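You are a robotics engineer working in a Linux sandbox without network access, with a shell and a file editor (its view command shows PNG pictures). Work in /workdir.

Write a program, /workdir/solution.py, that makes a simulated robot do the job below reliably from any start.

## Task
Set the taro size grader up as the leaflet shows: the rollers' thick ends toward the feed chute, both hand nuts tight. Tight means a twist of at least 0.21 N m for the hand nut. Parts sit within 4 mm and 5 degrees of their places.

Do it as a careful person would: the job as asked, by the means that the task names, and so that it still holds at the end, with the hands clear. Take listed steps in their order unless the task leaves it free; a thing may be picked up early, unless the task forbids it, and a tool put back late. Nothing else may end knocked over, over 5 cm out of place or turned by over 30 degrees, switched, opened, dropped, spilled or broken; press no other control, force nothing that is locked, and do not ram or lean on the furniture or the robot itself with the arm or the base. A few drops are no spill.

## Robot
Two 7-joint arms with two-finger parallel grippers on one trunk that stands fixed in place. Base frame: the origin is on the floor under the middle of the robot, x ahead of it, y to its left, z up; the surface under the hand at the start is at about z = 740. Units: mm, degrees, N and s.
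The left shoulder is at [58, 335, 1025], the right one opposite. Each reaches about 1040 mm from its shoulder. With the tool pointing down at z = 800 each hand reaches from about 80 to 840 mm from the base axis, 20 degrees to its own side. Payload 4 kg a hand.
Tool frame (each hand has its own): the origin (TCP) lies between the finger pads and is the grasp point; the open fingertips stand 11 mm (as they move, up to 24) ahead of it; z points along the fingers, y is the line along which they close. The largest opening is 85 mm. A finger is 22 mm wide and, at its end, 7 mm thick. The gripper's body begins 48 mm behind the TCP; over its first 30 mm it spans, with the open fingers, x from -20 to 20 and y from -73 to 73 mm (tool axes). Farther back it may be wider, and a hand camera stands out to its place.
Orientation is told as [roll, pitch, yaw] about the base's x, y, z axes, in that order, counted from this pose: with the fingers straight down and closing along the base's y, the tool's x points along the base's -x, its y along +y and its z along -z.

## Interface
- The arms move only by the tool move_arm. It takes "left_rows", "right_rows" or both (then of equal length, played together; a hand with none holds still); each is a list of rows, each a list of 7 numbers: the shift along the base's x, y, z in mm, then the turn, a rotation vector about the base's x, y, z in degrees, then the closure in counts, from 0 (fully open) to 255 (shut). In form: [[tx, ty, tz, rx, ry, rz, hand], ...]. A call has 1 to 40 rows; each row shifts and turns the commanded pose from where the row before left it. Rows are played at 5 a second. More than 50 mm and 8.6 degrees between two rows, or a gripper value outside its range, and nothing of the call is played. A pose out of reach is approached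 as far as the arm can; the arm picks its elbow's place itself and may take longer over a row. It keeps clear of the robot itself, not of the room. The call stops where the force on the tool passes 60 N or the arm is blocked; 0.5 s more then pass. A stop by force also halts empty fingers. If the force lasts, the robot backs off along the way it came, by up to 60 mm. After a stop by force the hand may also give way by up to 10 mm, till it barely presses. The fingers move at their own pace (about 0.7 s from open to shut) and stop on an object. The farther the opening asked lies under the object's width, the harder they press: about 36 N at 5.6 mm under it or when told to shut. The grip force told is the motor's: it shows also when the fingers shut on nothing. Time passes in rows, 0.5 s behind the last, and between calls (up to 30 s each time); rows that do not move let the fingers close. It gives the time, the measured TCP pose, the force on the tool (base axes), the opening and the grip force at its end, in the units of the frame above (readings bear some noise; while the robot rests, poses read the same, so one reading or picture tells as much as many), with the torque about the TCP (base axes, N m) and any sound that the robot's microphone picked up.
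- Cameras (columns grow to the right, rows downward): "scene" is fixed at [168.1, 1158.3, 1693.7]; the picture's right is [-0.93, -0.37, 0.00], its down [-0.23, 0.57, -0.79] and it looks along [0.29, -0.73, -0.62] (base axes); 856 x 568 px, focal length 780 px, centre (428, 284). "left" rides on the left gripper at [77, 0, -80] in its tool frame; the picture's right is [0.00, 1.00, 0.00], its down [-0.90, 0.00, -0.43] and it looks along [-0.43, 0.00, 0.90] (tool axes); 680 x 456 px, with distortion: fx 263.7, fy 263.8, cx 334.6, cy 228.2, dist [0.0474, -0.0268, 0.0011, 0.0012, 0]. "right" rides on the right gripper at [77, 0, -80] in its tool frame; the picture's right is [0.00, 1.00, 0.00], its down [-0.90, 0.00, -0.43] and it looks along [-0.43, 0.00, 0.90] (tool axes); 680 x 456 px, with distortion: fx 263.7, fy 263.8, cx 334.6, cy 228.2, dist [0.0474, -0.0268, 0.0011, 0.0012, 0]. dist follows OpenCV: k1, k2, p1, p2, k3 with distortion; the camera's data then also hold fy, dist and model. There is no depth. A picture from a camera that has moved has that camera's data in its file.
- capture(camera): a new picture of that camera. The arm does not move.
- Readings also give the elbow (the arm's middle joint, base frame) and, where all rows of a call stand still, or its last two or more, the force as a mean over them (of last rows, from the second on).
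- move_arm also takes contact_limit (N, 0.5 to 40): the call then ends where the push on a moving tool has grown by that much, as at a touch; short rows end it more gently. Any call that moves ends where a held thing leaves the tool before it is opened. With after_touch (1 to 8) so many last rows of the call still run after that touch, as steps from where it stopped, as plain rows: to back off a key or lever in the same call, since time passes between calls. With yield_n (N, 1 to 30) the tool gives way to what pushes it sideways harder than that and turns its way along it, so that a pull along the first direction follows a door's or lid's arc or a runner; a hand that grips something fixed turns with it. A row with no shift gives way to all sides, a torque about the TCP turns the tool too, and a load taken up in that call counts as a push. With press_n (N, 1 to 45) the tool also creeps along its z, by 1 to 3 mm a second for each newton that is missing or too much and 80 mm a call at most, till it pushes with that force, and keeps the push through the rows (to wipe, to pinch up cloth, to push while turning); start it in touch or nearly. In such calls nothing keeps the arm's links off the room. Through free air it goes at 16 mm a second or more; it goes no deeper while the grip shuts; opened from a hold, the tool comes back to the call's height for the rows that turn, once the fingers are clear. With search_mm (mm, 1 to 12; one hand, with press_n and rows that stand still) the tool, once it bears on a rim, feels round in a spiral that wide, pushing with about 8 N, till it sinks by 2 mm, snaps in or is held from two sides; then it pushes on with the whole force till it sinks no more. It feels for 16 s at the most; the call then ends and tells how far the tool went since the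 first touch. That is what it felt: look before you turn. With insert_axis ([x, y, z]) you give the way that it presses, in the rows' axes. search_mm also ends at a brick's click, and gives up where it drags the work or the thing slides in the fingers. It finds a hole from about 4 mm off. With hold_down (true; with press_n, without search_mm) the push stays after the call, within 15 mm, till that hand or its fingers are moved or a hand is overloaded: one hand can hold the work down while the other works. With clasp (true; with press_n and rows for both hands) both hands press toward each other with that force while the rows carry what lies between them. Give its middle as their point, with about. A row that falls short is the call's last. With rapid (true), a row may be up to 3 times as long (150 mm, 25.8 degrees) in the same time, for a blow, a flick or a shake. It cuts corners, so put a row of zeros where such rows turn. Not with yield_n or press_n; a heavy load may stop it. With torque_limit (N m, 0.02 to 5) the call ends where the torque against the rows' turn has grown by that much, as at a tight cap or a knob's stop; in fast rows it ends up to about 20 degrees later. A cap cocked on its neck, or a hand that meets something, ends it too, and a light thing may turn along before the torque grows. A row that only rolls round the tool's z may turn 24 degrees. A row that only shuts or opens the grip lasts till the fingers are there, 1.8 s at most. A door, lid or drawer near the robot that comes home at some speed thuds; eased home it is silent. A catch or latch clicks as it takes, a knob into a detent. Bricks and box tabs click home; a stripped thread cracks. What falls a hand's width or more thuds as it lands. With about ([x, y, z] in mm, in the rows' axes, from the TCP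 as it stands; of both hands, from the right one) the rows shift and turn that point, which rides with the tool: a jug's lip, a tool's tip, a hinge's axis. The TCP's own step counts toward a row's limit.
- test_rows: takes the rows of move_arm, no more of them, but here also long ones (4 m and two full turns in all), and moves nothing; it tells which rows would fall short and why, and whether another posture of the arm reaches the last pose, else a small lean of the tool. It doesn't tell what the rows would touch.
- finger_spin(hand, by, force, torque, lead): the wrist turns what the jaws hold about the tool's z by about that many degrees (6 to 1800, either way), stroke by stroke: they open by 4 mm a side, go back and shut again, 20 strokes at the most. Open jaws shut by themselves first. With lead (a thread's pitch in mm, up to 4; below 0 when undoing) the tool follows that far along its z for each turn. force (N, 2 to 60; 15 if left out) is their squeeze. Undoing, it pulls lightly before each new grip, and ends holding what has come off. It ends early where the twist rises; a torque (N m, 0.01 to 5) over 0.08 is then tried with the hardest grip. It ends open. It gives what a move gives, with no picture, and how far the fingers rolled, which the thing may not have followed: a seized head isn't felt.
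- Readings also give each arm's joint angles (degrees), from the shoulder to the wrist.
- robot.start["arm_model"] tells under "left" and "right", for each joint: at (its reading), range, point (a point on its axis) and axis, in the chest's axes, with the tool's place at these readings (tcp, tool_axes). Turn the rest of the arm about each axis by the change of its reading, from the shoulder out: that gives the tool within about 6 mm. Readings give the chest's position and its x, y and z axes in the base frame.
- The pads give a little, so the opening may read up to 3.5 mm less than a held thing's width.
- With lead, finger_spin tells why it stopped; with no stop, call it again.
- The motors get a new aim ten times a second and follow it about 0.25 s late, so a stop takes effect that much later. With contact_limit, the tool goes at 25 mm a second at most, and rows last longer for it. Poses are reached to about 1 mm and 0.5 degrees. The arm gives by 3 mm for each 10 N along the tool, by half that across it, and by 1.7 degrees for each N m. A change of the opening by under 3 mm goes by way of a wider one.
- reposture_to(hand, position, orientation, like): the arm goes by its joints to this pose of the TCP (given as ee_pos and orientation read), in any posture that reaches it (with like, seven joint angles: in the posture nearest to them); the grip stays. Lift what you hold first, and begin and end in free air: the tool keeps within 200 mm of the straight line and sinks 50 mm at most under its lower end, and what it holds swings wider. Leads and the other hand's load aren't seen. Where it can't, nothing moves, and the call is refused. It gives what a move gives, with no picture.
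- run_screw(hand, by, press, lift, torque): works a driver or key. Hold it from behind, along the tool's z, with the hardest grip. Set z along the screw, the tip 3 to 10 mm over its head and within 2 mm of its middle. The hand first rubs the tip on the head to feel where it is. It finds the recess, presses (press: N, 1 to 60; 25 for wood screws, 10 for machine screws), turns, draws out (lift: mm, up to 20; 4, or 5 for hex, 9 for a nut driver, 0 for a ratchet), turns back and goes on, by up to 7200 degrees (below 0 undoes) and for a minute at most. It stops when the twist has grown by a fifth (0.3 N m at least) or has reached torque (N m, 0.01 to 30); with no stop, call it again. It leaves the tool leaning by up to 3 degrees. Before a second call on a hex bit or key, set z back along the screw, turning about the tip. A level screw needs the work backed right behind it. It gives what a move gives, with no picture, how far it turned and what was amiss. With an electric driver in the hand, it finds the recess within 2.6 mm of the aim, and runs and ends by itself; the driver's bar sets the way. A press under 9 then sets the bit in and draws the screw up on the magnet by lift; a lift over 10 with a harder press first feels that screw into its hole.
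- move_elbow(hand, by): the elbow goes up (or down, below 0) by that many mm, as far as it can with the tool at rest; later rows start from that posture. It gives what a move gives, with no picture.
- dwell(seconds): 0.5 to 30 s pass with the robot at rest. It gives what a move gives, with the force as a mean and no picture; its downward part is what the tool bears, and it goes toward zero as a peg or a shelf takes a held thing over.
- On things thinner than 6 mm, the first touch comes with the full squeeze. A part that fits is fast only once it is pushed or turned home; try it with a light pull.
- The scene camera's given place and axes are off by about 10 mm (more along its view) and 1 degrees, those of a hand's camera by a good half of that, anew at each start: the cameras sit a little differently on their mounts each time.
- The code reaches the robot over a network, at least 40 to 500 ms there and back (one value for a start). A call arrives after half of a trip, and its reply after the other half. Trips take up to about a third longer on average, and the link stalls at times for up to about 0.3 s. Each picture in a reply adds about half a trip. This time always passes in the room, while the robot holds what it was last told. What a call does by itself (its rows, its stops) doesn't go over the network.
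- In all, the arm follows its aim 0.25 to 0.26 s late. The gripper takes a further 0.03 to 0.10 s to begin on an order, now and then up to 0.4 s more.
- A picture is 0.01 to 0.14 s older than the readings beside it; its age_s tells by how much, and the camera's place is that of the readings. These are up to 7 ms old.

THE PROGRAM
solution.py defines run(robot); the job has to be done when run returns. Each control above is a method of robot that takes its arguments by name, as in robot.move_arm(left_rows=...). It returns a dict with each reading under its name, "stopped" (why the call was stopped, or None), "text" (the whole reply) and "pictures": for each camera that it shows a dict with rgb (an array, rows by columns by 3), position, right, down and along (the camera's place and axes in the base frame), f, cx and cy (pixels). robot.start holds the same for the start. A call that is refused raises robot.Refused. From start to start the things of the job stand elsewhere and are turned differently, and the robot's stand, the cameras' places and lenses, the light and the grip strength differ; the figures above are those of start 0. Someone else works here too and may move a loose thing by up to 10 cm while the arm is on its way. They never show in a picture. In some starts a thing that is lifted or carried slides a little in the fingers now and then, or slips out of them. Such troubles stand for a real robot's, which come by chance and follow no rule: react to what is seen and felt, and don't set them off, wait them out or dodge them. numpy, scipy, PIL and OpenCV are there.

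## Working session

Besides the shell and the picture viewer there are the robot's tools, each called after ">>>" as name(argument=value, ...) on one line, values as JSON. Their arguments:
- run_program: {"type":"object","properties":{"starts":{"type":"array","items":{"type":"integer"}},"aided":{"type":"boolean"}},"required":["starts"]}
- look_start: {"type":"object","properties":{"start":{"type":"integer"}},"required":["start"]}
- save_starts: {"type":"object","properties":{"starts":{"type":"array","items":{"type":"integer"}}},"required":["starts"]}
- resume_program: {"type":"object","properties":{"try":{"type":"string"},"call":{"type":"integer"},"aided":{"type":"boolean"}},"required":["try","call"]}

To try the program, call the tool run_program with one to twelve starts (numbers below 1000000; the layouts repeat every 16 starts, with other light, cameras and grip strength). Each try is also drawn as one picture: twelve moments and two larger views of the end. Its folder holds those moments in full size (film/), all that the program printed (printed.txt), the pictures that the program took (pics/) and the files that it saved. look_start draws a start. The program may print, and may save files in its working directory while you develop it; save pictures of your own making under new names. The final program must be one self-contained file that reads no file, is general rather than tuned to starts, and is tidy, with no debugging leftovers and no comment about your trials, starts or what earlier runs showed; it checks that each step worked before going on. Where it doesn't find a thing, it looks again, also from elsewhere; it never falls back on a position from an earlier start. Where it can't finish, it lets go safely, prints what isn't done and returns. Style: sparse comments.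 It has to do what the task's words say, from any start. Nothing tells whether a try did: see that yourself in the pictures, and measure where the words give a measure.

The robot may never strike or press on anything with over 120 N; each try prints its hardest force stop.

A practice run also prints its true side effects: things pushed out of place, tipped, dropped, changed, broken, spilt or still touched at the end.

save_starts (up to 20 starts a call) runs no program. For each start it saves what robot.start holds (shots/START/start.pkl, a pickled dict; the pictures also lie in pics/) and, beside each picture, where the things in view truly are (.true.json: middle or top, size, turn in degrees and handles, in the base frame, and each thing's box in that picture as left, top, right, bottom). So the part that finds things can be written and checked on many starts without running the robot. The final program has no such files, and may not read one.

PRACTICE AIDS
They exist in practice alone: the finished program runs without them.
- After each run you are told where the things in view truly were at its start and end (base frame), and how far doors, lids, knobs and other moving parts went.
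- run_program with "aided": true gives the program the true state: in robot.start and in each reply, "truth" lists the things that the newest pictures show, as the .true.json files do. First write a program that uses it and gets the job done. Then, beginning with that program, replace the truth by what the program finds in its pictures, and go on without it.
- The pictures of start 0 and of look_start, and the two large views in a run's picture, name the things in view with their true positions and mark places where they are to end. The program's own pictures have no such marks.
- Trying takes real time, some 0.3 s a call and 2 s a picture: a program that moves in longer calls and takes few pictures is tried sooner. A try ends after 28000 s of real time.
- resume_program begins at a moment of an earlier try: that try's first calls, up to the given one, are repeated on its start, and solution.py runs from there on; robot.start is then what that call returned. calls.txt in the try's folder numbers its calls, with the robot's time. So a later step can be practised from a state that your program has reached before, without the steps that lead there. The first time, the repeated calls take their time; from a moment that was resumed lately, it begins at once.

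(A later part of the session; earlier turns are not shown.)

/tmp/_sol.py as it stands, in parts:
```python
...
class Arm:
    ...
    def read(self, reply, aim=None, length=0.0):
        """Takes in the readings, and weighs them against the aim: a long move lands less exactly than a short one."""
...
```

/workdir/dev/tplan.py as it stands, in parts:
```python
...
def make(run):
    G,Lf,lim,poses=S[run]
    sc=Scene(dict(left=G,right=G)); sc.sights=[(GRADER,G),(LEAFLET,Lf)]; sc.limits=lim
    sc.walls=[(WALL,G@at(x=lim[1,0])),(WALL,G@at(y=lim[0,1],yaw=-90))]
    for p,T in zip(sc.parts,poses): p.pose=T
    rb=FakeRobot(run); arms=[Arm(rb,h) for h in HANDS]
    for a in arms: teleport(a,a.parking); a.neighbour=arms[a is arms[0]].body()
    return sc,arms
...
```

View /tmp/a.png

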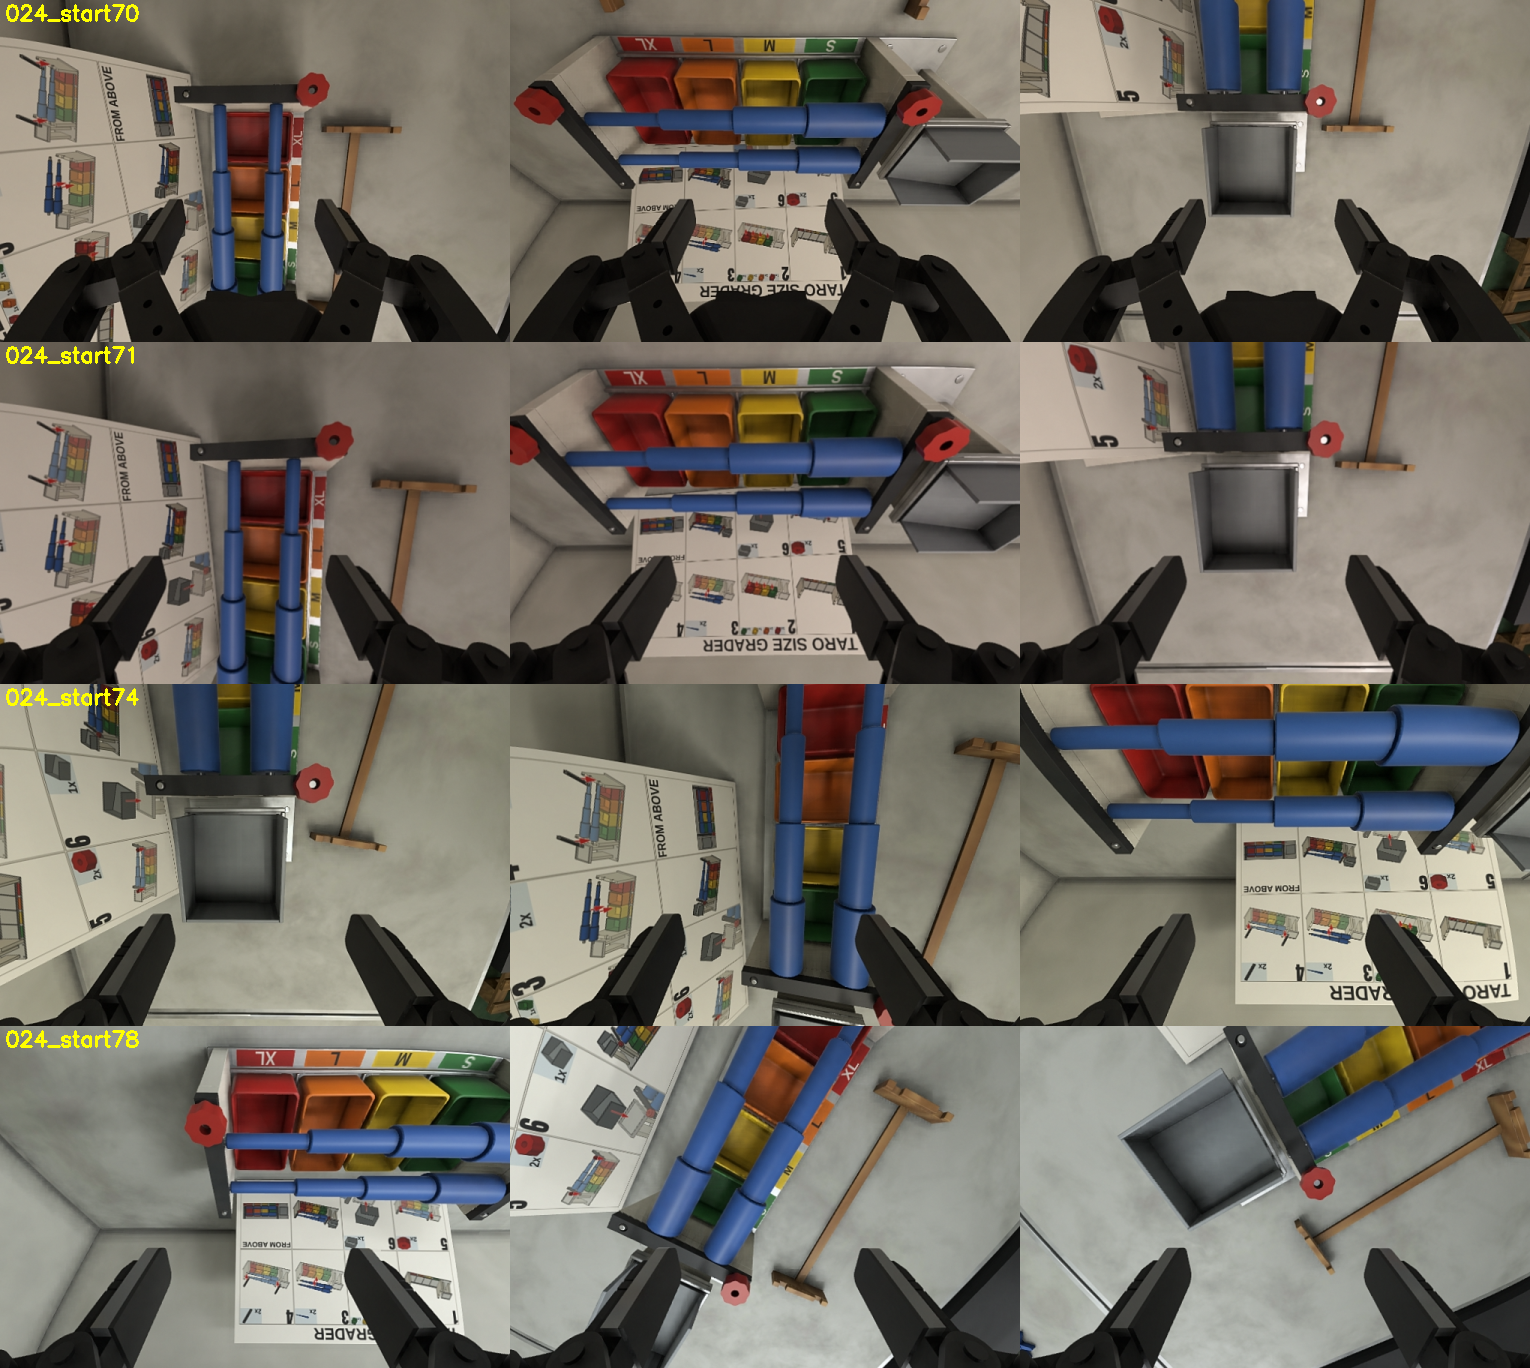

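View /workdir/runs/024_start78/film.png

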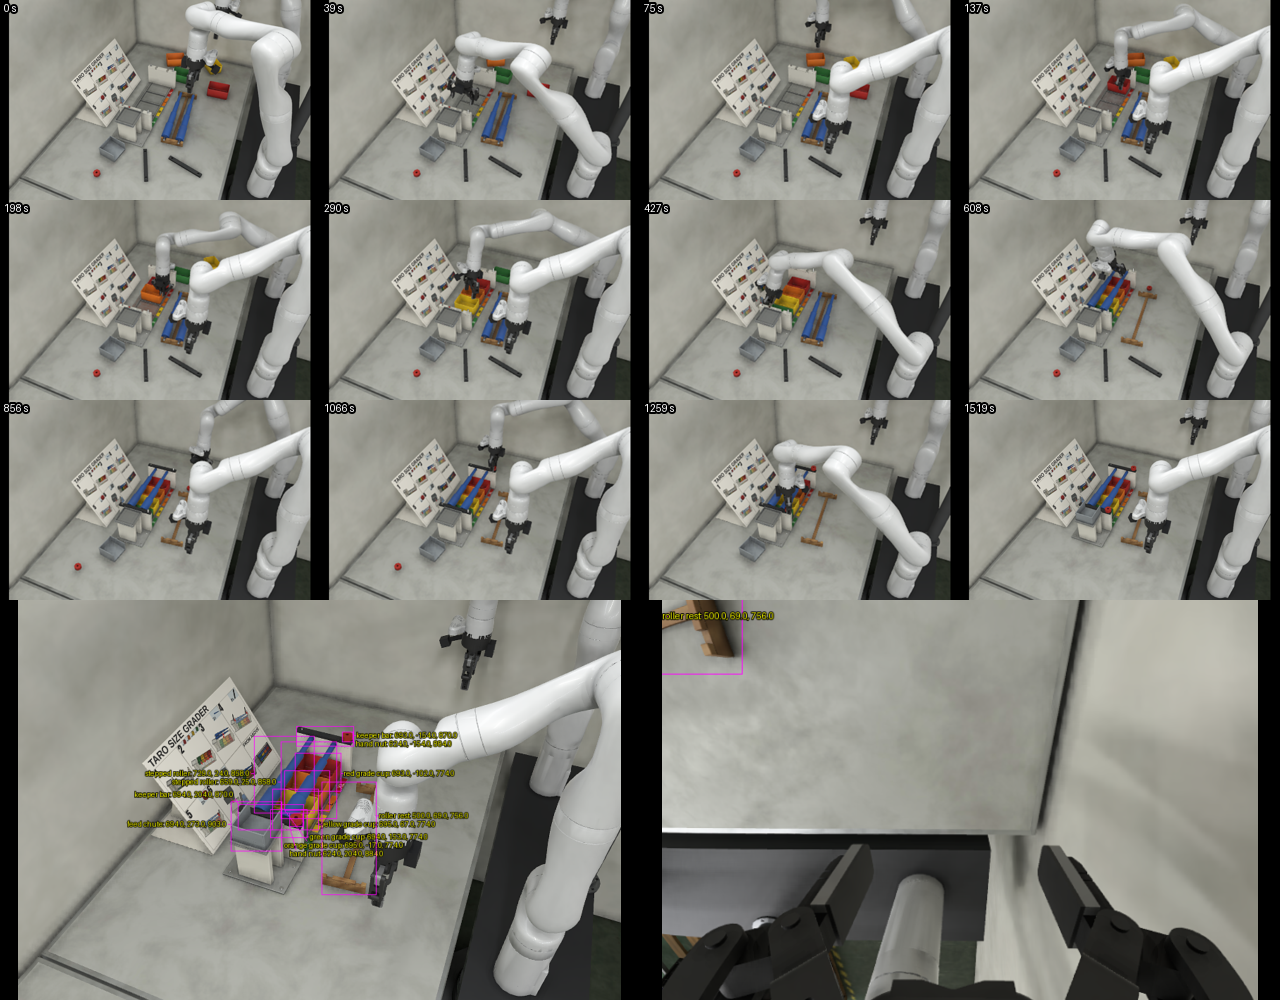

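>>> run_program(starts=[82,83,84,85,86,87,88,89,90,91,92,93])

```text
start 82: the program ran to its end; ended at 1498 s after 425 calls; force stops 0; side effects: none; picture: runs/025_start82/film.png
truly, at the start (base frame, mm): green grade cup middle [631.0, -232.0, 768.0], turned -108.0 degrees; yellow grade cup middle [480.0, -384.0, 768.0], turned -5.0 degrees; orange grade cup middle [762.0, -304.0, 768.0], turned 8.0 degrees; red grade cup middle [376.0, -151.0, 768.0], turned -163.0 degrees; stepped roller middle [484.0, 45.0, 770.0], turned -90.0 degrees; keeper bar middle [554.0, 411.0, 745.0], turned -85.0 degrees; stepped roller middle [556.0, 45.0, 770.0], turned -90.0 degrees; keeper bar middle [387.0, 69.0, 745.0], turned -158.0 degrees; feed chute middle [858.0, 389.0, 766.0], turned -139.0 degrees; hand nut middle [568.0, 338.0, 749.0], turned -172.0 degrees; hand nut middle [432.0, 425.0, 749.0], turned 79.0 degrees; roller rest middle [519.0, 45.0, 756.0], turned -90.0 degrees
truly, at the end (base frame, mm): green grade cup middle [694.0, 151.0, 774.0], turned -90.0 degrees; yellow grade cup middle [696.0, 68.0, 774.0], turned 90.0 degrees; orange grade cup middle [695.0, -17.0, 774.0], turned 90.0 degrees; red grade cup middle [694.0, -103.0, 774.0], turned 90.0 degrees; stepped roller middle [729.0, 24.0, 858.0], turned -90.0 degrees; keeper bar middle [694.0, 205.0, 870.0], turned -90.0 degrees; stepped roller middle [660.0, 24.0, 858.0], turned -90.0 degrees; keeper bar middle [695.0, -153.0, 870.0], turned 90.0 degrees; feed chute middle [695.0, 273.0, 903.0], turned -90.0 degrees; hand nut middle [624.0, 204.0, 884.0], turned 109.0 degrees
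setback: things are not where they were
The grader is set up.

start 83: the program ran to its end; ended at 604 s after 179 calls; force stops 0; side effects: none; picture: runs/025_start83/film.png
truly, at the start (base frame, mm): green grade cup middle [625.0, -270.0, 768.0], turned -115.0 degrees; yellow grade cup middle [460.0, -391.0, 768.0], turned -119.0 degrees; orange grade cup middle [768.0, -429.0, 768.0], turned 49.0 degrees; red grade cup middle [419.0, -207.0, 768.0], turned -9.0 degrees; stepped roller middle [477.0, 67.0, 770.0], turned -91.0 degrees; keeper bar middle [513.0, 338.0, 745.0], turned 79.0 degrees; stepped roller middle [549.0, 66.0, 770.0], turned -91.0 degrees; keeper bar middle [565.0, 454.0, 745.0], turned 132.0 degrees; feed chute middle [718.0, 414.0, 766.0], turned -143.0 degrees; hand nut middle [383.0, 173.0, 749.0], turned 172.0 degrees; hand nut middle [876.0, 246.0, 749.0], turned 77.0 degrees; roller rest middle [512.0, 66.0, 756.0], turned -91.0 degrees
truly, at the end (base frame, mm): green grade cup middle [694.0, 153.0, 774.0], turned -90.0 degrees; yellow grade cup middle [461.0, -476.0, 768.0], turned -121.0 degrees; orange grade cup middle [694.0, -17.0, 774.0], turned 90.0 degrees; red grade cup middle [694.0, -102.0, 774.0], turned -90.0 degrees; stepped roller middle [477.0, 67.0, 770.0], turned -91.0 degrees; keeper bar middle [513.0, 338.0, 745.0], turned 79.0 degrees; stepped roller middle [549.0, 66.0, 770.0], turned -91.0 degrees; keeper bar middle [565.0, 454.0, 745.0], turned 132.0 degrees; feed chute middle [718.0, 414.0, 766.0], turned -143.0 degrees; hand nut middle [383.0, 173.0, 749.0], turned 172.0 degrees; hand nut middle [876.0, 246.0, 749.0], turned 77.0 degrees; roller rest middle [512.0, 66.0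, 756.0], turned -91.0 degrees
setback: things are not where they were
setback: things are not where they were
setback: no grasp reaches it
setback: no grasp reaches it
setback: no grasp reaches it
setback: no grasp reaches it
Not done: yellow cup, roller, roller, keeper bar, keeper bar, hand nut, hand nut, feed chute

start 84: the program ran to its end; ended at 1688 s after 461 calls; force stops 0; side effects: none; picture: runs/025_start84/film.png
truly, at the start (base frame, mm): green grade cup middle [691.0, -261.0, 768.0], turned -57.0 degrees; yellow grade cup middle [376.0, -324.0, 768.0], turned 16.0 degrees; orange grade cup middle [765.0, -421.0, 768.0], turned 159.0 degrees; red grade cup middle [548.0, -280.0, 768.0], turned 7.0 degrees; stepped roller middle [469.0, 72.0, 770.0], turned -87.0 degrees; keeper bar middle [458.0, 441.0, 745.0], turned -46.0 degrees; stepped roller middle [541.0, 76.0, 770.0], turned -87.0 degrees; keeper bar middle [683.0, 508.0, 745.0], turned -82.0 degrees; feed chute middle [636.0, 381.0, 766.0], turned -120.0 degrees; hand nut middle [470.0, 341.0, 749.0], turned 88.0 degrees; hand nut middle [397.0, 212.0, 749.0], turned 148.0 degrees; roller rest middle [504.0, 74.0, 756.0], turned -87.0 degrees
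truly, at the end (base frame, mm): green grade cup middle [694.0, 151.0, 774.0], turned -90.0 degrees; yellow grade cup middle [695.0, 68.0, 774.0], turned -90.0 degrees; orange grade cup middle [695.0, -17.0, 774.0], turned -90.0 degrees; red grade cup middle [694.0, -103.0, 774.0], turned -90.0 degrees; stepped roller middle [729.0, 24.0, 858.0], turned -90.0 degrees; keeper bar middle [694.0, -154.0, 870.0], turned 90.0 degrees; stepped roller middle [659.0, 24.0, 858.0], turned -90.0 degrees; keeper bar middle [694.0, 205.0, 870.0], turned -90.0 degrees; feed chute middle [693.0, 274.0, 903.0], turned -90.0 degrees; hand nut middle [624.0, 204.0, 884.0], turned 137.0 degrees; roller rest middle [504.0, 74.0, 756.0], turned -87.0 degrees
setback: stopped in row 20 (right hand): the held thing left the tool
setback: things are not where they were
The grader is set up.

start 85: the program ran to its end; ended at 1622 s after 441 calls; force stops 0; side effects: none; picture: runs/025_start85/film.png
truly, at the start (base frame, mm): green grade cup middle [757.0, -254.0, 768.0], turned 170.0 degrees; yellow grade cup middle [564.0, -435.0, 768.0], turned -31.0 degrees; orange grade cup middle [887.0, -402.0, 768.0], turned -89.0 degrees; red grade cup middle [504.0, -232.0, 768.0], turned -171.0 degrees; stepped roller middle [476.0, 83.0, 770.0], turned -91.0 degrees; keeper bar middle [483.0, 477.0, 745.0], turned -126.0 degrees; stepped roller middle [548.0, 82.0, 770.0], turned -91.0 degrees; keeper bar middle [412.0, 337.0, 745.0], turned -75.0 degrees; feed chute middle [724.0, 489.0, 766.0], turned -29.0 degrees; hand nut middle [614.0, 336.0, 749.0], turned 63.0 degrees; hand nut middle [366.0, -36.0, 749.0], turned -12.0 degrees; roller rest middle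 [512.0, 82.0, 756.0], turned -91.0 degrees
truly, at the end (base frame, mm): green grade cup middle [695.0, 153.0, 774.0], turned 91.0 degrees; yellow grade cup middle [695.0, 68.0, 774.0], turned 90.0 degrees; orange grade cup middle [694.0, -18.0, 774.0], turned -90.0 degrees; red grade cup middle [694.0, -102.0, 774.0], turned 90.0 degrees; stepped roller middle [729.0, 24.0, 858.0], turned -90.0 degrees; keeper bar middle [694.0, 204.0, 870.0], turned -90.0 degrees; stepped roller middle [660.0, 24.0, 858.0], turned -90.0 degrees; keeper bar middle [694.0, -154.0, 870.0], turned 90.0 degrees; feed chute middle [694.0, 274.0, 903.0], turned -90.0 degrees; hand nut middle [624.0, -154.0, 884.0], turned -168.0 degrees; hand nut middle [624.0, 204.0, 884.0], turned 51.0 degrees; roller rest middle [512.0, 82.0, 756.0], turned -91.0 degrees
setback: things are not where they were
The grader is set up.

start 86: the program ran to its end; ended at 1314 s after 379 calls; force stops 0; side effects: none; picture: runs/025_start86/film.png
truly, at the start (base frame, mm): green grade cup middle [751.0, -283.0, 768.0], turned -90.0 degrees; yellow grade cup middle [460.0, -404.0, 768.0], turned 134.0 degrees; orange grade cup middle [754.0, -448.0, 768.0], turned -55.0 degrees; red grade cup middle [569.0, -219.0, 768.0], turned -97.0 degrees; stepped roller middle [490.0, 62.0, 770.0], turned -91.0 degrees; keeper bar middle [565.0, 389.0, 745.0], turned -106.0 degrees; stepped roller middle [562.0, 61.0, 770.0], turned -91.0 degrees; keeper bar middle [572.0, 518.0, 745.0], turned 118.0 degrees; feed chute middle [743.0, 383.0, 766.0], turned -44.0 degrees; hand nut middle [414.0, 335.0, 749.0], turned 127.0 degrees; hand nut middle [390.0, -39.0, 749.0], turned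 -100.0 degrees; roller rest middle [525.0, 62.0, 756.0], turned -91.0 degrees
truly, at the end (base frame, mm): green grade cup middle [694.0, 153.0, 774.0], turned -90.0 degrees; yellow grade cup middle [695.0, 69.0, 774.0], turned -90.0 degrees; orange grade cup middle [693.0, -18.0, 774.0], turned -90.0 degrees; red grade cup middle [694.0, -102.0, 774.0], turned -90.0 degrees; stepped roller middle [659.0, 24.0, 858.0], turned -90.0 degrees; keeper bar middle [694.0, 204.0, 870.0], turned -90.0 degrees; stepped roller middle [729.0, 24.0, 858.0], turned -90.0 degrees; keeper bar middle [694.0, -153.0, 870.0], turned -90.0 degrees; feed chute middle [694.0, 273.0, 903.0], turned -90.0 degrees; hand nut middle [624.0, 204.0, 884.0], turned 149.0 degrees; hand nut middle [624.0, -154.0, 884.0], turned 97.0 degrees
The grader is set up.

start 87: the program ran to its end; ended at 1485 s after 433 calls; force stops 0; side effects: none; picture: runs/025_start87/film.png
truly, at the start (base frame, mm): green grade cup middle [724.0, -387.0, 768.0], turned -110.0 degrees; yellow grade cup middle [438.0, -528.0, 768.0], turned 17.0 degrees; orange grade cup middle [676.0, -530.0, 768.0], turned 171.0 degrees; red grade cup middle [475.0, -353.0, 768.0], turned -78.0 degrees; stepped roller middle [465.0, -41.0, 770.0], turned -94.0 degrees; keeper bar middle [355.0, 265.0, 745.0], turned 6.0 degrees; stepped roller middle [537.0, -45.0, 770.0], turned -94.0 degrees; keeper bar middle [534.0, 259.0, 745.0], turned -128.0 degrees; feed chute middle [615.0, 434.0, 766.0], turned 122.0 degrees; hand nut middle [667.0, 260.0, 749.0], turned -171.0 degrees; hand nut middle [332.0, 42.0, 749.0], turned 170.0 degrees; roller rest middle [500.0, -43.0, 756.0], turned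 -94.0 degrees
truly, at the end (base frame, mm): green grade cup middle [694.0, 53.0, 774.0], turned -89.0 degrees; yellow grade cup middle [694.0, -32.0, 774.0], turned 90.0 degrees; orange grade cup middle [695.0, -117.0, 774.0], turned -90.0 degrees; red grade cup middle [694.0, -202.0, 774.0], turned -90.0 degrees; stepped roller middle [729.0, -75.0, 858.0], turned -90.0 degrees; keeper bar middle [694.0, -253.0, 870.0], turned -90.0 degrees; stepped roller middle [659.0, -76.0, 858.0], turned -90.0 degrees; keeper bar middle [694.0, 105.0, 870.0], turned -90.0 degrees; feed chute middle [694.0, 173.0, 903.0], turned -90.0 degrees; hand nut middle [624.0, 104.0, 884.0], turned -155.0 degrees
The grader is set up.

start 88: the program ran to its end; ended at 1629 s after 442 calls; force stops 0; side effects: none; picture: runs/025_start88/film.png
truly, at the start (base frame, mm): green grade cup middle [732.0, -238.0, 768.0], turned -112.0 degrees; yellow grade cup middle [555.0, -426.0, 768.0], turned 168.0 degrees; orange grade cup middle [720.0, -393.0, 768.0], turned 33.0 degrees; red grade cup middle [464.0, -260.0, 768.0], turned -103.0 degrees; stepped roller middle [483.0, 50.0, 770.0], turned -92.0 degrees; keeper bar middle [346.0, 205.0, 745.0], turned -131.0 degrees; stepped roller middle [555.0, 48.0, 770.0], turned -92.0 degrees; keeper bar middle [431.0, 369.0, 745.0], turned -118.0 degrees; feed chute middle [704.0, 390.0, 766.0], turned 86.0 degrees; hand nut middle [396.0, 103.0, 749.0], turned 97.0 degrees; hand nut middle [487.0, 486.0, 749.0], turned -86.0 degrees; roller rest middle [518.0, 49.0, 756.0], turned -92.0 degrees
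truly, at the end (base frame, mm): green grade cup middle [694.0, 153.0, 774.0], turned -90.0 degrees; yellow grade cup middle [694.0, 68.0, 774.0], turned -90.0 degrees; orange grade cup middle [695.0, -17.0, 774.0], turned 90.0 degrees; red grade cup middle [694.0, -102.0, 774.0], turned -91.0 degrees; stepped roller middle [729.0, 24.0, 858.0], turned -90.0 degrees; keeper bar middle [694.0, -153.0, 870.0], turned 90.0 degrees; stepped roller middle [659.0, 24.0, 858.0], turned -90.0 degrees; keeper bar middle [694.0, 205.0, 870.0], turned -90.0 degrees; feed chute middle [694.0, 274.0, 903.0], turned -90.0 degrees; hand nut middle [624.0, -154.0, 884.0], turned -46.0 degrees; hand nut middle [624.0, 204.0, 884.0], turned -49.0 degrees
The grader is set up.

start 89: the program ran to its end; ended at 1534 s after 487 calls; force stops 0; side effects: none; picture: runs/025_start89/film.png
truly, at the start (base frame, mm): green grade cup middle [694.0, -226.0, 768.0], turned -74.0 degrees; yellow grade cup middle [463.0, -378.0, 768.0], turned -64.0 degrees; orange grade cup middle [658.0, -398.0, 768.0], turned -62.0 degrees; red grade cup middle [476.0, -214.0, 768.0], turned 116.0 degrees; stepped roller middle [486.0, 69.0, 770.0], turned -90.0 degrees; keeper bar middle [590.0, 393.0, 745.0], turned -55.0 degrees; stepped roller middle [558.0, 68.0, 770.0], turned -90.0 degrees; keeper bar middle [425.0, 371.0, 745.0], turned -24.0 degrees; feed chute middle [785.0, 467.0, 766.0], turned 55.0 degrees; hand nut middle [541.0, 561.0, 749.0], turned 95.0 degrees; hand nut middle [420.0, 9.0, 749.0], turned 168.0 degrees; roller rest middle [521.0, 69.0, 756.0], turned -90.0 degrees
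truly, at the end (base frame, mm): green grade cup middle [694.0, 150.0, 774.0], turned -90.0 degrees; yellow grade cup middle [694.0, 68.0, 774.0], turned 90.0 degrees; orange grade cup middle [694.0, -17.0, 774.0], turned 90.0 degrees; red grade cup middle [693.0, -103.0, 774.0], turned 90.0 degrees; stepped roller middle [729.0, 24.0, 858.0], turned -90.0 degrees; keeper bar middle [693.0, 204.0, 870.0], turned -90.0 degrees; stepped roller middle [658.0, 24.0, 858.0], turned -90.0 degrees; keeper bar middle [693.0, -154.0, 870.0], turned -90.0 degrees; feed chute middle [695.0, 273.0, 903.0], turned -90.0 degrees; hand nut middle [624.0, 204.0, 884.0], turned -21.0 degrees; hand nut middle [624.0, -154.0, 884.0], turned 48.0 degrees; roller rest middle [521.0, 69.0, 756.0], turned -91.0 degrees
setback: stopped in row 6 (left hand): the force on the tool changed by as much as was asked
setback: there is nowhere to put it
setback: stopped in row 13 (left hand): the held thing left the tool
The grader is set up.

start 90: the program ran to its end; ended at 1622 s after 517 calls; force stops 0; side effects: none; picture: runs/025_start90/film.png
truly, at the start (base frame, mm): green grade cup middle [757.0, -364.0, 768.0], turned -99.0 degrees; yellow grade cup middle [529.0, -518.0, 768.0], turned -17.0 degrees; orange grade cup middle [811.0, -514.0, 768.0], turned 123.0 degrees; red grade cup middle [474.0, -360.0, 768.0], turned 43.0 degrees; stepped roller middle [463.0, 14.0, 770.0], turned -100.0 degrees; keeper bar middle [743.0, 323.0, 745.0], turned 174.0 degrees; stepped roller middle [534.0, 2.0, 770.0], turned -100.0 degrees; keeper bar middle [511.0, 332.0, 745.0], turned -88.0 degrees; feed chute middle [552.0, 430.0, 766.0], turned 75.0 degrees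; hand nut middle [397.0, 263.0, 749.0], turned 17.0 degrees; hand nut middle [653.0, 255.0, 749.0], turned -147.0 degrees; roller rest middle [497.0, 8.0, 756.0], turned -100.0 degrees
truly, at the end (base frame, mm): green grade cup middle [694.0, 51.0, 774.0], turned -90.0 degrees; yellow grade cup middle [695.0, -33.0, 774.0], turned 90.0 degrees; orange grade cup middle [694.0, -116.0, 774.0], turned 91.0 degrees; red grade cup middle [694.0, -202.0, 774.0], turned 89.0 degrees; stepped roller middle [660.0, -76.0, 858.0], turned -90.0 degrees; keeper bar middle [693.0, 104.0, 870.0], turned 90.0 degrees; stepped roller middle [729.0, -76.0, 858.0], turned -90.0 degrees; keeper bar middle [694.0, -253.0, 870.0], turned 90.0 degrees; feed chute middle [693.0, 173.0, 903.0], turned -90.0 degrees; hand nut middle [624.0, 104.0, 884.0], turned -103.0 degrees; hand nut middle [624.0, -254.0, 884.0], turned 10.0 degrees
setback: stopped in row 7 (left hand): the held thing left the tool
setback: stopped in row 13 (left hand): the held thing left the tool
setback: stopped in row 10 (left hand): the held thing left the tool
The grader is set up.

start 91: the program ran to its end; ended at 1381 s after 420 calls; force stops 0; side effects: none; picture: runs/025_start91/film.png
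truly, at the start (base frame, mm): green grade cup middle [802.0, -388.0, 768.0], turned -95.0 degrees; yellow grade cup middle [614.0, -534.0, 768.0], turned 101.0 degrees; orange grade cup middle [555.0, -409.0, 768.0], turned -104.0 degrees; red grade cup middle [390.0, -359.0, 768.0], turned -162.0 degrees; stepped roller middle [470.0, -39.0, 770.0], turned -86.0 degrees; keeper bar middle [475.0, 209.0, 745.0], turned 104.0 degrees; stepped roller middle [542.0, -34.0, 770.0], turned -86.0 degrees; keeper bar middle [628.0, 320.0, 745.0], turned -158.0 degrees; feed chute middle [754.0, 351.0, 766.0], turned -118.0 degrees; hand nut middle [356.0, -9.0, 749.0], turned -33.0 degrees; hand nut middle [457.0, 358.0, 749.0], turned -129.0 degrees; roller rest middle [505.0, -37.0, 756.0], turned -86.0 degrees
truly, at the end (base frame, mm): green grade cup middle [695.0, 52.0, 774.0], turned -90.0 degrees; yellow grade cup middle [694.0, -32.0, 774.0], turned -90.0 degrees; orange grade cup middle [694.0, -117.0, 774.0], turned 90.0 degrees; red grade cup middle [694.0, -202.0, 774.0], turned -90.0 degrees; stepped roller middle [659.0, -75.0, 858.0], turned -90.0 degrees; keeper bar middle [694.0, -254.0, 870.0], turned 90.0 degrees; stepped roller middle [728.0, -75.0, 858.0], turned -90.0 degrees; keeper bar middle [695.0, 105.0, 870.0], turned -90.0 degrees; feed chute middle [693.0, 173.0, 903.0], turned -90.0 degrees; hand nut middle [624.0, -254.0, 884.0], turned -158.0 degrees; hand nut middle [624.0, 104.0, 884.0], turned -94.0 degrees
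The grader is set up.

start 92: the program ran to its end; ended at 1638 s after 432 calls; force stops 0; side effects: none; picture: runs/025_start92/film.png
truly, at the start (base frame, mm): green grade cup middle [705.0, -240.0, 768.0], turned -97.0 degrees; yellow grade cup middle [546.0, -418.0, 768.0], turned 23.0 degrees; orange grade cup middle [760.0, -417.0, 768.0], turned -40.0 degrees; red grade cup middle [500.0, -252.0, 768.0], turned -86.0 degrees; stepped roller middle [487.0, 9.0, 770.0], turned -93.0 degrees; keeper bar middle [603.0, 368.0, 745.0], turned 66.0 degrees; stepped roller middle [559.0, 5.0, 770.0], turned -93.0 degrees; keeper bar middle [371.0, 315.0, 745.0], turned 41.0 degrees; feed chute middle [754.0, 409.0, 766.0], turned -80.0 degrees; hand nut middle [527.0, 257.0, 749.0], turned -81.0 degrees; hand nut middle [411.0, -68.0, 749.0], turned 100.0 degrees; roller rest middle [522.0, 7.0, 756.0], turned -93.0 degrees
truly, at the end (base frame, mm): green grade cup middle [695.0, 153.0, 774.0], turned -90.0 degrees; yellow grade cup middle [694.0, 68.0, 774.0], turned 90.0 degrees; orange grade cup middle [693.0, -17.0, 774.0], turned -90.0 degrees; red grade cup middle [694.0, -103.0, 774.0], turned -90.0 degrees; stepped roller middle [729.0, 23.0, 858.0], turned -90.0 degrees; keeper bar middle [693.0, 204.0, 870.0], turned 90.0 degrees; stepped roller middle [659.0, 25.0, 858.0], turned -90.0 degrees; keeper bar middle [694.0, -154.0, 870.0], turned -90.0 degrees; feed chute middle [694.0, 272.0, 903.0], turned -90.0 degrees; hand nut middle [624.0, 204.0, 884.0], turned -16.0 degrees; hand nut middle [624.0, -154.0, 884.0], turned -20.0 degrees
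setback: things are not where they were
The grader is set up.

start 93: the program ran to its end; ended at 1563 s after 440 calls; force stops 0; side effects: none; picture: runs/025_start93/film.png
truly, at the start (base frame, mm): green grade cup middle [673.0, -339.0, 768.0], turned -70.0 degrees; yellow grade cup middle [494.0, -490.0, 768.0], turned -30.0 degrees; orange grade cup middle [714.0, -502.0, 768.0], turned -98.0 degrees; red grade cup middle [425.0, -328.0, 768.0], turned 179.0 degrees; stepped roller middle [482.0, -53.0, 770.0], turned -89.0 degrees; keeper bar middle [651.0, 286.0, 745.0], turned 69.0 degrees; stepped roller middle [554.0, -51.0, 770.0], turned -89.0 degrees; keeper bar middle [343.0, 222.0, 745.0], turned 84.0 degrees; feed chute middle [635.0, 457.0, 766.0], turned 179.0 degrees; hand nut middle [376.0, 16.0, 749.0], turned -89.0 degrees; hand nut middle [522.0, 391.0, 749.0], turned -14.0 degrees; roller rest middle [517.0, -52.0, 756.0], turned -89.0 degrees
truly, at the end (base frame, mm): green grade cup middle [694.0, 52.0, 774.0], turned -89.0 degrees; yellow grade cup middle [696.0, -34.0, 774.0], turned 89.0 degrees; orange grade cup middle [694.0, -118.0, 774.0], turned -91.0 degrees; red grade cup middle [694.0, -203.0, 774.0], turned 90.0 degrees; stepped roller middle [659.0, -77.0, 858.0], turned -90.0 degrees; keeper bar middle [695.0, 104.0, 870.0], turned 90.0 degrees; stepped roller middle [729.0, -76.0, 858.0], turned -90.0 degrees; keeper bar middle [695.0, -254.0, 870.0], turned -90.0 degrees; feed chute middle [693.0, 173.0, 903.0], turned -90.0 degrees; hand nut middle [624.0, -254.0, 884.0], turned 157.0 degrees; hand nut middle [624.0, 104.0, 884.0], turned 54.0 degrees
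setback: things are not where they were
setback: stopped in row 7 (left hand): the held thing left the tool
setback: things are not where they were
The grader is set up.
```

View /workdir/runs/025_start83/film.png

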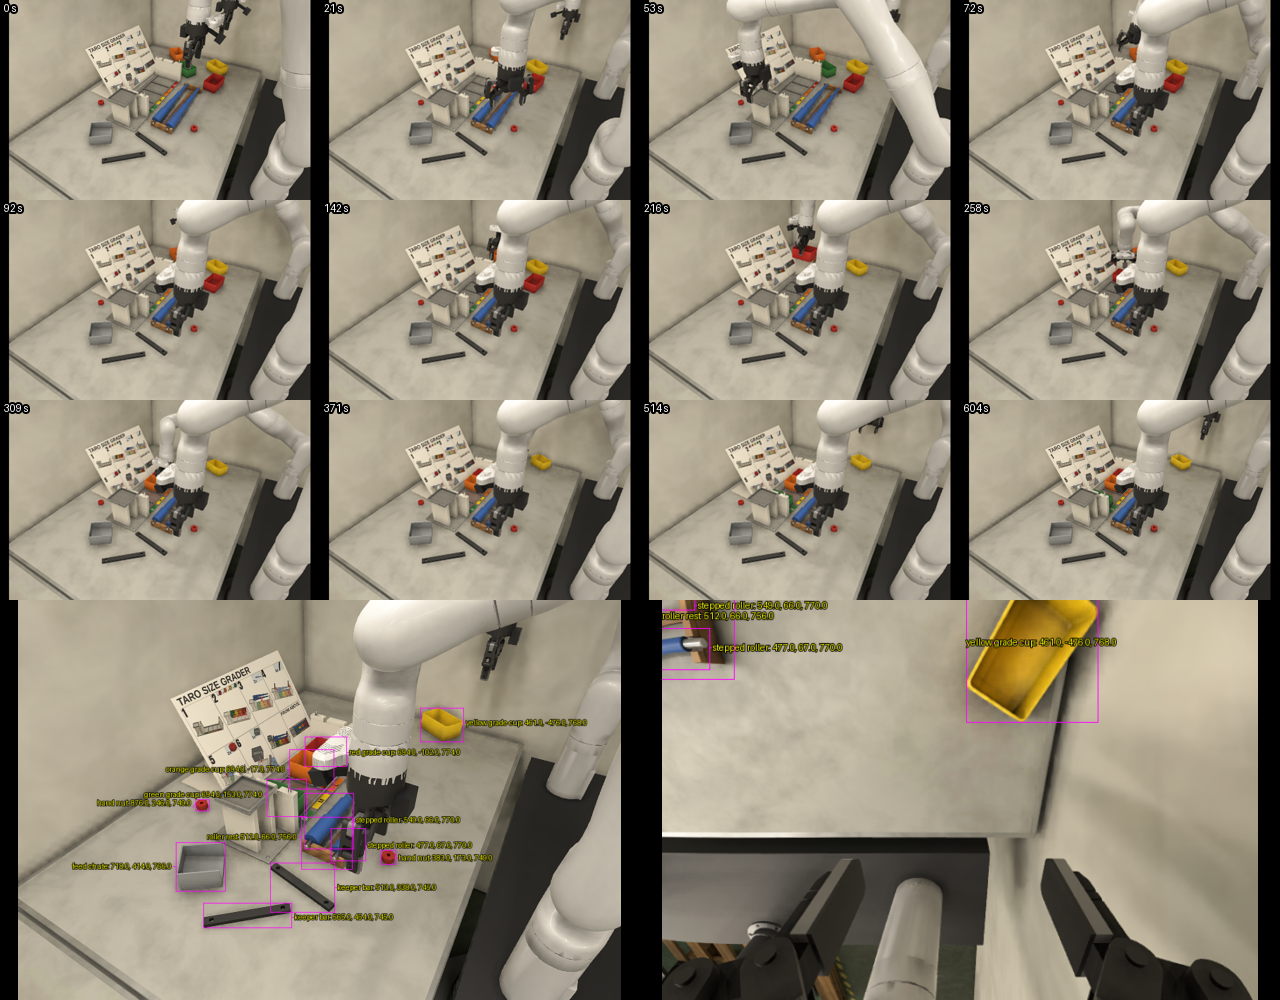

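```bash
cd /workdir; cp solution.py /tmp/final_025.py; cp -r src /tmp/src_025; ls runs/025_start83 runs/025_start83/pics | head -100 | tr '\n' ' '; sed -n '60,180p' runs/025_start83/calls.txt | cut -c1-110 | awk 'NR%1==0' | head -130
```

```text
runs/025_start83: calls.txt film film.png pics printed.txt solution.py  runs/025_start83/pics: 000_left.json 000_left.png 000_right.json 000_right.png 000_scene.json 000_scene.png 015_left.json 015_left.png 018_left.json 018_left.png 020_left.json 020_left.png 023_left.json 023_left.png 025_left.json 025_left.png 029_left.json 029_left.png 032_left.json 032_left.png 034_left.json 034_left.png 038_right.json 038_right.png 040_right.json 040_right.png 043_right.json 043_right.png 047_right.json 047_right.png 051_right.json 051_right.png 057_right.json 057_right.png 061_right.json 061_right.png 064_right.json 064_right.png 069_right.json 069_right.png 072_right.json 072_right.png 074_right.json 074_right.png 080_right.json 080_right.png 086_right.json 086_right.png 096_right.json 096_right.png 111_right.json 111_right.png 116_right.json 116_right.png 118_right.json 118_right.png 126_right.json 126_right.png 140_right.json 140_right.png 143_right.json 143_right.png 148_right.json 148_right.png 150_right.json 150_right.png 153_right.json 153_right.png 157_right.json 157_right.png 160_right.json 160_right.png 170_right.json 170_right.png 181_right.json 181_right.png 185_right.json 185_right.png 188_right.json 188_right.png 191_right.json 191_right.png 193_right.json 193_right.png 196_right.json 196_right.png 200_right.json 200_right.png 202_right.json 202_right.png 205_right.json 60 153.2 s move_arm
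61 155.7 s move_arm
62 158.1 s move_arm
63 158.4 s capture
64 188.3 s move_arm
65 190.3 s move_arm
66 192.5 s move_arm
67 194.4 s move_arm
68 194.7 s capture
69 197.3 s move_arm
70 200.8 s move_arm
71 202.7 s move_arm
72 204.0 s move_arm
73 206.3 s move_arm
74 210.8 s move_arm
75 215.3 s move_arm
76 215.7 s capture
77 220.8 s move_arm
78 222.3 s move_arm
79 229.8 s move_arm
80 231.4 s move_arm
81 232.9 s move_arm
82 234.4 s move_arm
83 235.9 s move_arm
84 240.7 s move_arm
85 242.7 s move_arm
86 244.6 s move_arm
87 246.0 s move_arm
88 247.8 s move_arm
89 248.2 s capture
90 253.0 s move_arm
91 255.6 s move_arm
92 257.5 s move_arm
93 257.8 s capture
94 266.6 s move_arm
95 267.0 s capture
96 269.5 s move_arm
97 273.0 s move_arm
98 274.9 s move_arm
99 276.3 s move_arm
100 278.6 s move_arm
101 287.0 s move_arm
102 287.4 s capture
103 292.6 s move_arm
104 294.1 s move_arm
105 297.8 s move_arm
106 299.3 s move_arm
107 300.8 s move_arm
108 302.3 s move_arm
109 307.0 s move_arm
110 309.1 s move_arm
111 311.0 s move_arm
112 312.4 s move_arm
113 314.2 s move_arm
114 314.6 s capture
115 318.6 s move_arm
116 321.3 s move_arm
117 321.7 s capture
118 329.2 s move_arm
119 332.0 s move_arm
120 334.1 s move_arm
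121 334.5 s capture
122 339.8 s move_arm
123 340.2 s capture
124 343.2 s move_arm
125 345.9 s move_arm
126 346.3 s capture
127 349.4 s move_arm
128 352.2 s move_arm
129 352.6 s capture
130 371.1 s move_arm
131 371.4 s capture
132 374.4 s move_arm
133 378.0 s move_arm
134 379.5 s move_arm
135 381.3 s move_arm
136 382.7 s move_arm
137 385.0 s move_arm
138 393.6 s move_arm
139 396.0 s move_arm
140 396.4 s capture
141 407.5 s move_arm
142 409.0 s move_arm
143 410.5 s move_arm
144 412.0 s move_arm
145 416.9 s move_arm
146 419.1 s move_arm
147 420.9 s move_arm
148 422.3 s move_arm
149 424.2 s move_arm
150 424.6 s capture
151 429.5 s move_arm
152 431.6 s move_arm
153 434.1 s move_arm
154 434.5 s capture
155 472.1 s move_arm
156 472.5 s capture
157 475.5 s move_arm
158 478.2 s move_arm
159 478.7 s capture
160 481.8 s move_arm
161 482.2 s capture
162 513.9 s move_arm
163 514.2 s capture
164 517.1 s move_arm
165 519.5 s move_arm
166 521.2 s move_arm
167 521.6 s capture
168 524.8 s move_arm
169 525.2 s capture
170 556.7 s move_arm
171 557.2 s capture
172 560.3 s move_arm
173 563.0 s move_arm
174 563.4 s capture
175 566.7 s move_arm
176 567.1 s capture
177 599.5 s move_arm
178 601.9 s move_arm
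179 604.2 s move_arm
```

```bash
cd /workdir && cat dev/tnut.py; grep -n 'def \|limits' dev/rec.py; ls runs/020_start67
```

```text
# offline: nuts upside down
import time,sys
exec(open('dev/tfall.py').read().split("if __name__=='__main__':\n  dice")[0])
dice=np.random.default_rng(int(sys.argv[1]))
for run in list(S)[int(sys.argv[1])%2::2][:5]:
    for case in range(3):
        sc,arms=make(run); r=[p.pose for p in sc.parts if p.kind is ROLLER]; sc.rest=[(ROLLER_REST, at(*sum(r)[:2, 3] / 2, TABLE, heading(r[0][:, 0])))]
        for st in sc.steps[:3]:
            for p in st: p.pose=p.goal; p.fitted=True
        step=sc.steps[3]; part=step[dice.integers(2)]
        other=[p for p in step if p is not part][0]; other.pose=other.goal; other.fitted=True
        if case==2: part.pose=part.goal@NUT.rests[1]
        else:
          for _ in range(200):
            s=dice.random(); c=(1-s)*part.pose[:2,3]+s*part.goal[:2,3]+dice.normal(size=2)*50
            T=at(*c,TABLE,dice.uniform(0,360))@(NUT.rests[1] if case==0 else NUT.stands[1])
            if gap(part.model,T,sc.obstacles(part),5)>2: part.pose=T; break
        t=time.time(); c=part.centre().round(); out=drive(sc,arms,step)
        print(run.split('start')[1],case,part.kind.name,c,' '.join(out),'cpu %.0f'%(time.time()-t),flush=True)
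7:def trace(*a):
9:def fmt(T):
13:    def __init__(s, robot):
16:    def _put(s, name, kw, reply):
20:    def __getattr__(s, name):
21:        def call(**kw):
calls.txt
film
film.png
log.pkl
pics
printed.txt
solution.py
trace.txt
```

```bash
cd /workdir && cat dev/tfall.py; python3 - <<'E'
import pickle,numpy as np
np.set_printoptions(precision=1,suppress=True)
exec(open('/workdir/dev/tfall.py').read().split("if __name__=='__main__':\n  dice")[0])
for run in S:
    sc,arms=make(run); print(run, sc.grader[:2,3], sc.limits.ravel(), [T[:2,3] for _,T in sc.walls])
E
```

```text
# offline: cups fallen in odd poses
import time,sys
exec(open('dev/tplan.py').read().split("if __name__")[0])
def trace(*a): pass
def drive(sc,arms,step,n=14):
    job=Job.__new__(Job); job.scene,job.arms=sc,arms; out=[]
    for _ in range(n):
        if all(p.fitted for p in step): out.append('DONE'); break
        try: part,move=job.next_move(step)
        except Setback as e: out.append('NOPLAN'); break
        for a in arms:
            if a is not move.arm: teleport(a,a.parking)
        msg=simulate(sc,part,move); part.fitted=move.target is part.goal
        k=[i for i,s in enumerate(part.kind.stands) if abs(s[2,:3]-move.target[2,:3]).max()<.01]
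        out.append(part.kind.name[:3]+move.arm.hand[0].upper()+('' if part.fitted else '*%s'%k)+'w%d'%move.grasp.width+(' FAIL' if 'FAIL' in msg else ''))
    return out
if __name__=='__main__':
  dice=np.random.default_rng(int(sys.argv[1]))
  for run in list(S)[int(sys.argv[1])%2::2]:
    for case in range(4):
        sc,arms=make(run); r=[p.pose for p in sc.parts if p.kind is ROLLER]; sc.rest=[(ROLLER_REST, at(*sum(r)[:2, 3] / 2, TABLE, heading(r[0][:, 0])))]
        step=sc.steps[0]; k=dice.integers(4); part=step[k]
        for p in step:
            if p is not part and dice.random()<.6: p.pose=p.goal; p.fitted=True
        if case==3: st=3; part.pose=moved(part.goal,(0,0,0))@part.kind.stands[3]
        else:
          st=case+1
          for _ in range(200):
            s=dice.random(); c=(1-s)*part.pose[:2,3]+s*part.goal[:2,3]+dice.normal(size=2)*50
            T=at(*c,TABLE,dice.uniform(0,360))@part.kind.stands[st]
            if gap(part.model,T,sc.obstacles(part),5)>2: part.pose=T; break
        t=time.time(); c=part.centre().round(); out=drive(sc,arms,step)
        print(run.split('start')[1],case,part.kind.name,c,' '.join(out),'cpu %.0f'%(time.time()-t),flush=True)
runs/007_start10 [693.42 -74.77] [-495. -561.  342.  639.] [array([1035.42,  -74.32]), array([ 694.16, -635.77])]
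runs/007_start14 [693.9   24.89] [-495. -558.  342.  639.] [array([1035.9 ,   24.82]), array([ 693.79, -533.11])]
runs/007_start15 [693.91 -74.92] [-495. -558.  339.  639.] [array([1032.91,  -75.18]), array([ 693.49, -632.92])]
runs/007_start17 [693.92  25.84] [-495. -561.  342.  639.] [array([1035.92,   26.31]), array([ 694.7 , -535.16])]
runs/007_start2 [694.56  25.41] [-495. -561.  339.  639.] [array([1033.56,   25.02]), array([ 693.93, -535.59])]
runs/007_start3 [693.48  24.99] [-495. -558.  336.  639.] [array([1029.48,   25.47]), array([ 694.26, -533.01])]
runs/007_start5 [694.5   26.28] [-495. -558.  345.  642.] [array([1039.5 ,   26.11]), array([ 694.23, -531.72])]
runs/007_start7 [693.65 -75.17] [-495. -558.  339.  642.] [array([1032.65,  -75.17]), array([ 693.65, -633.17])]
```

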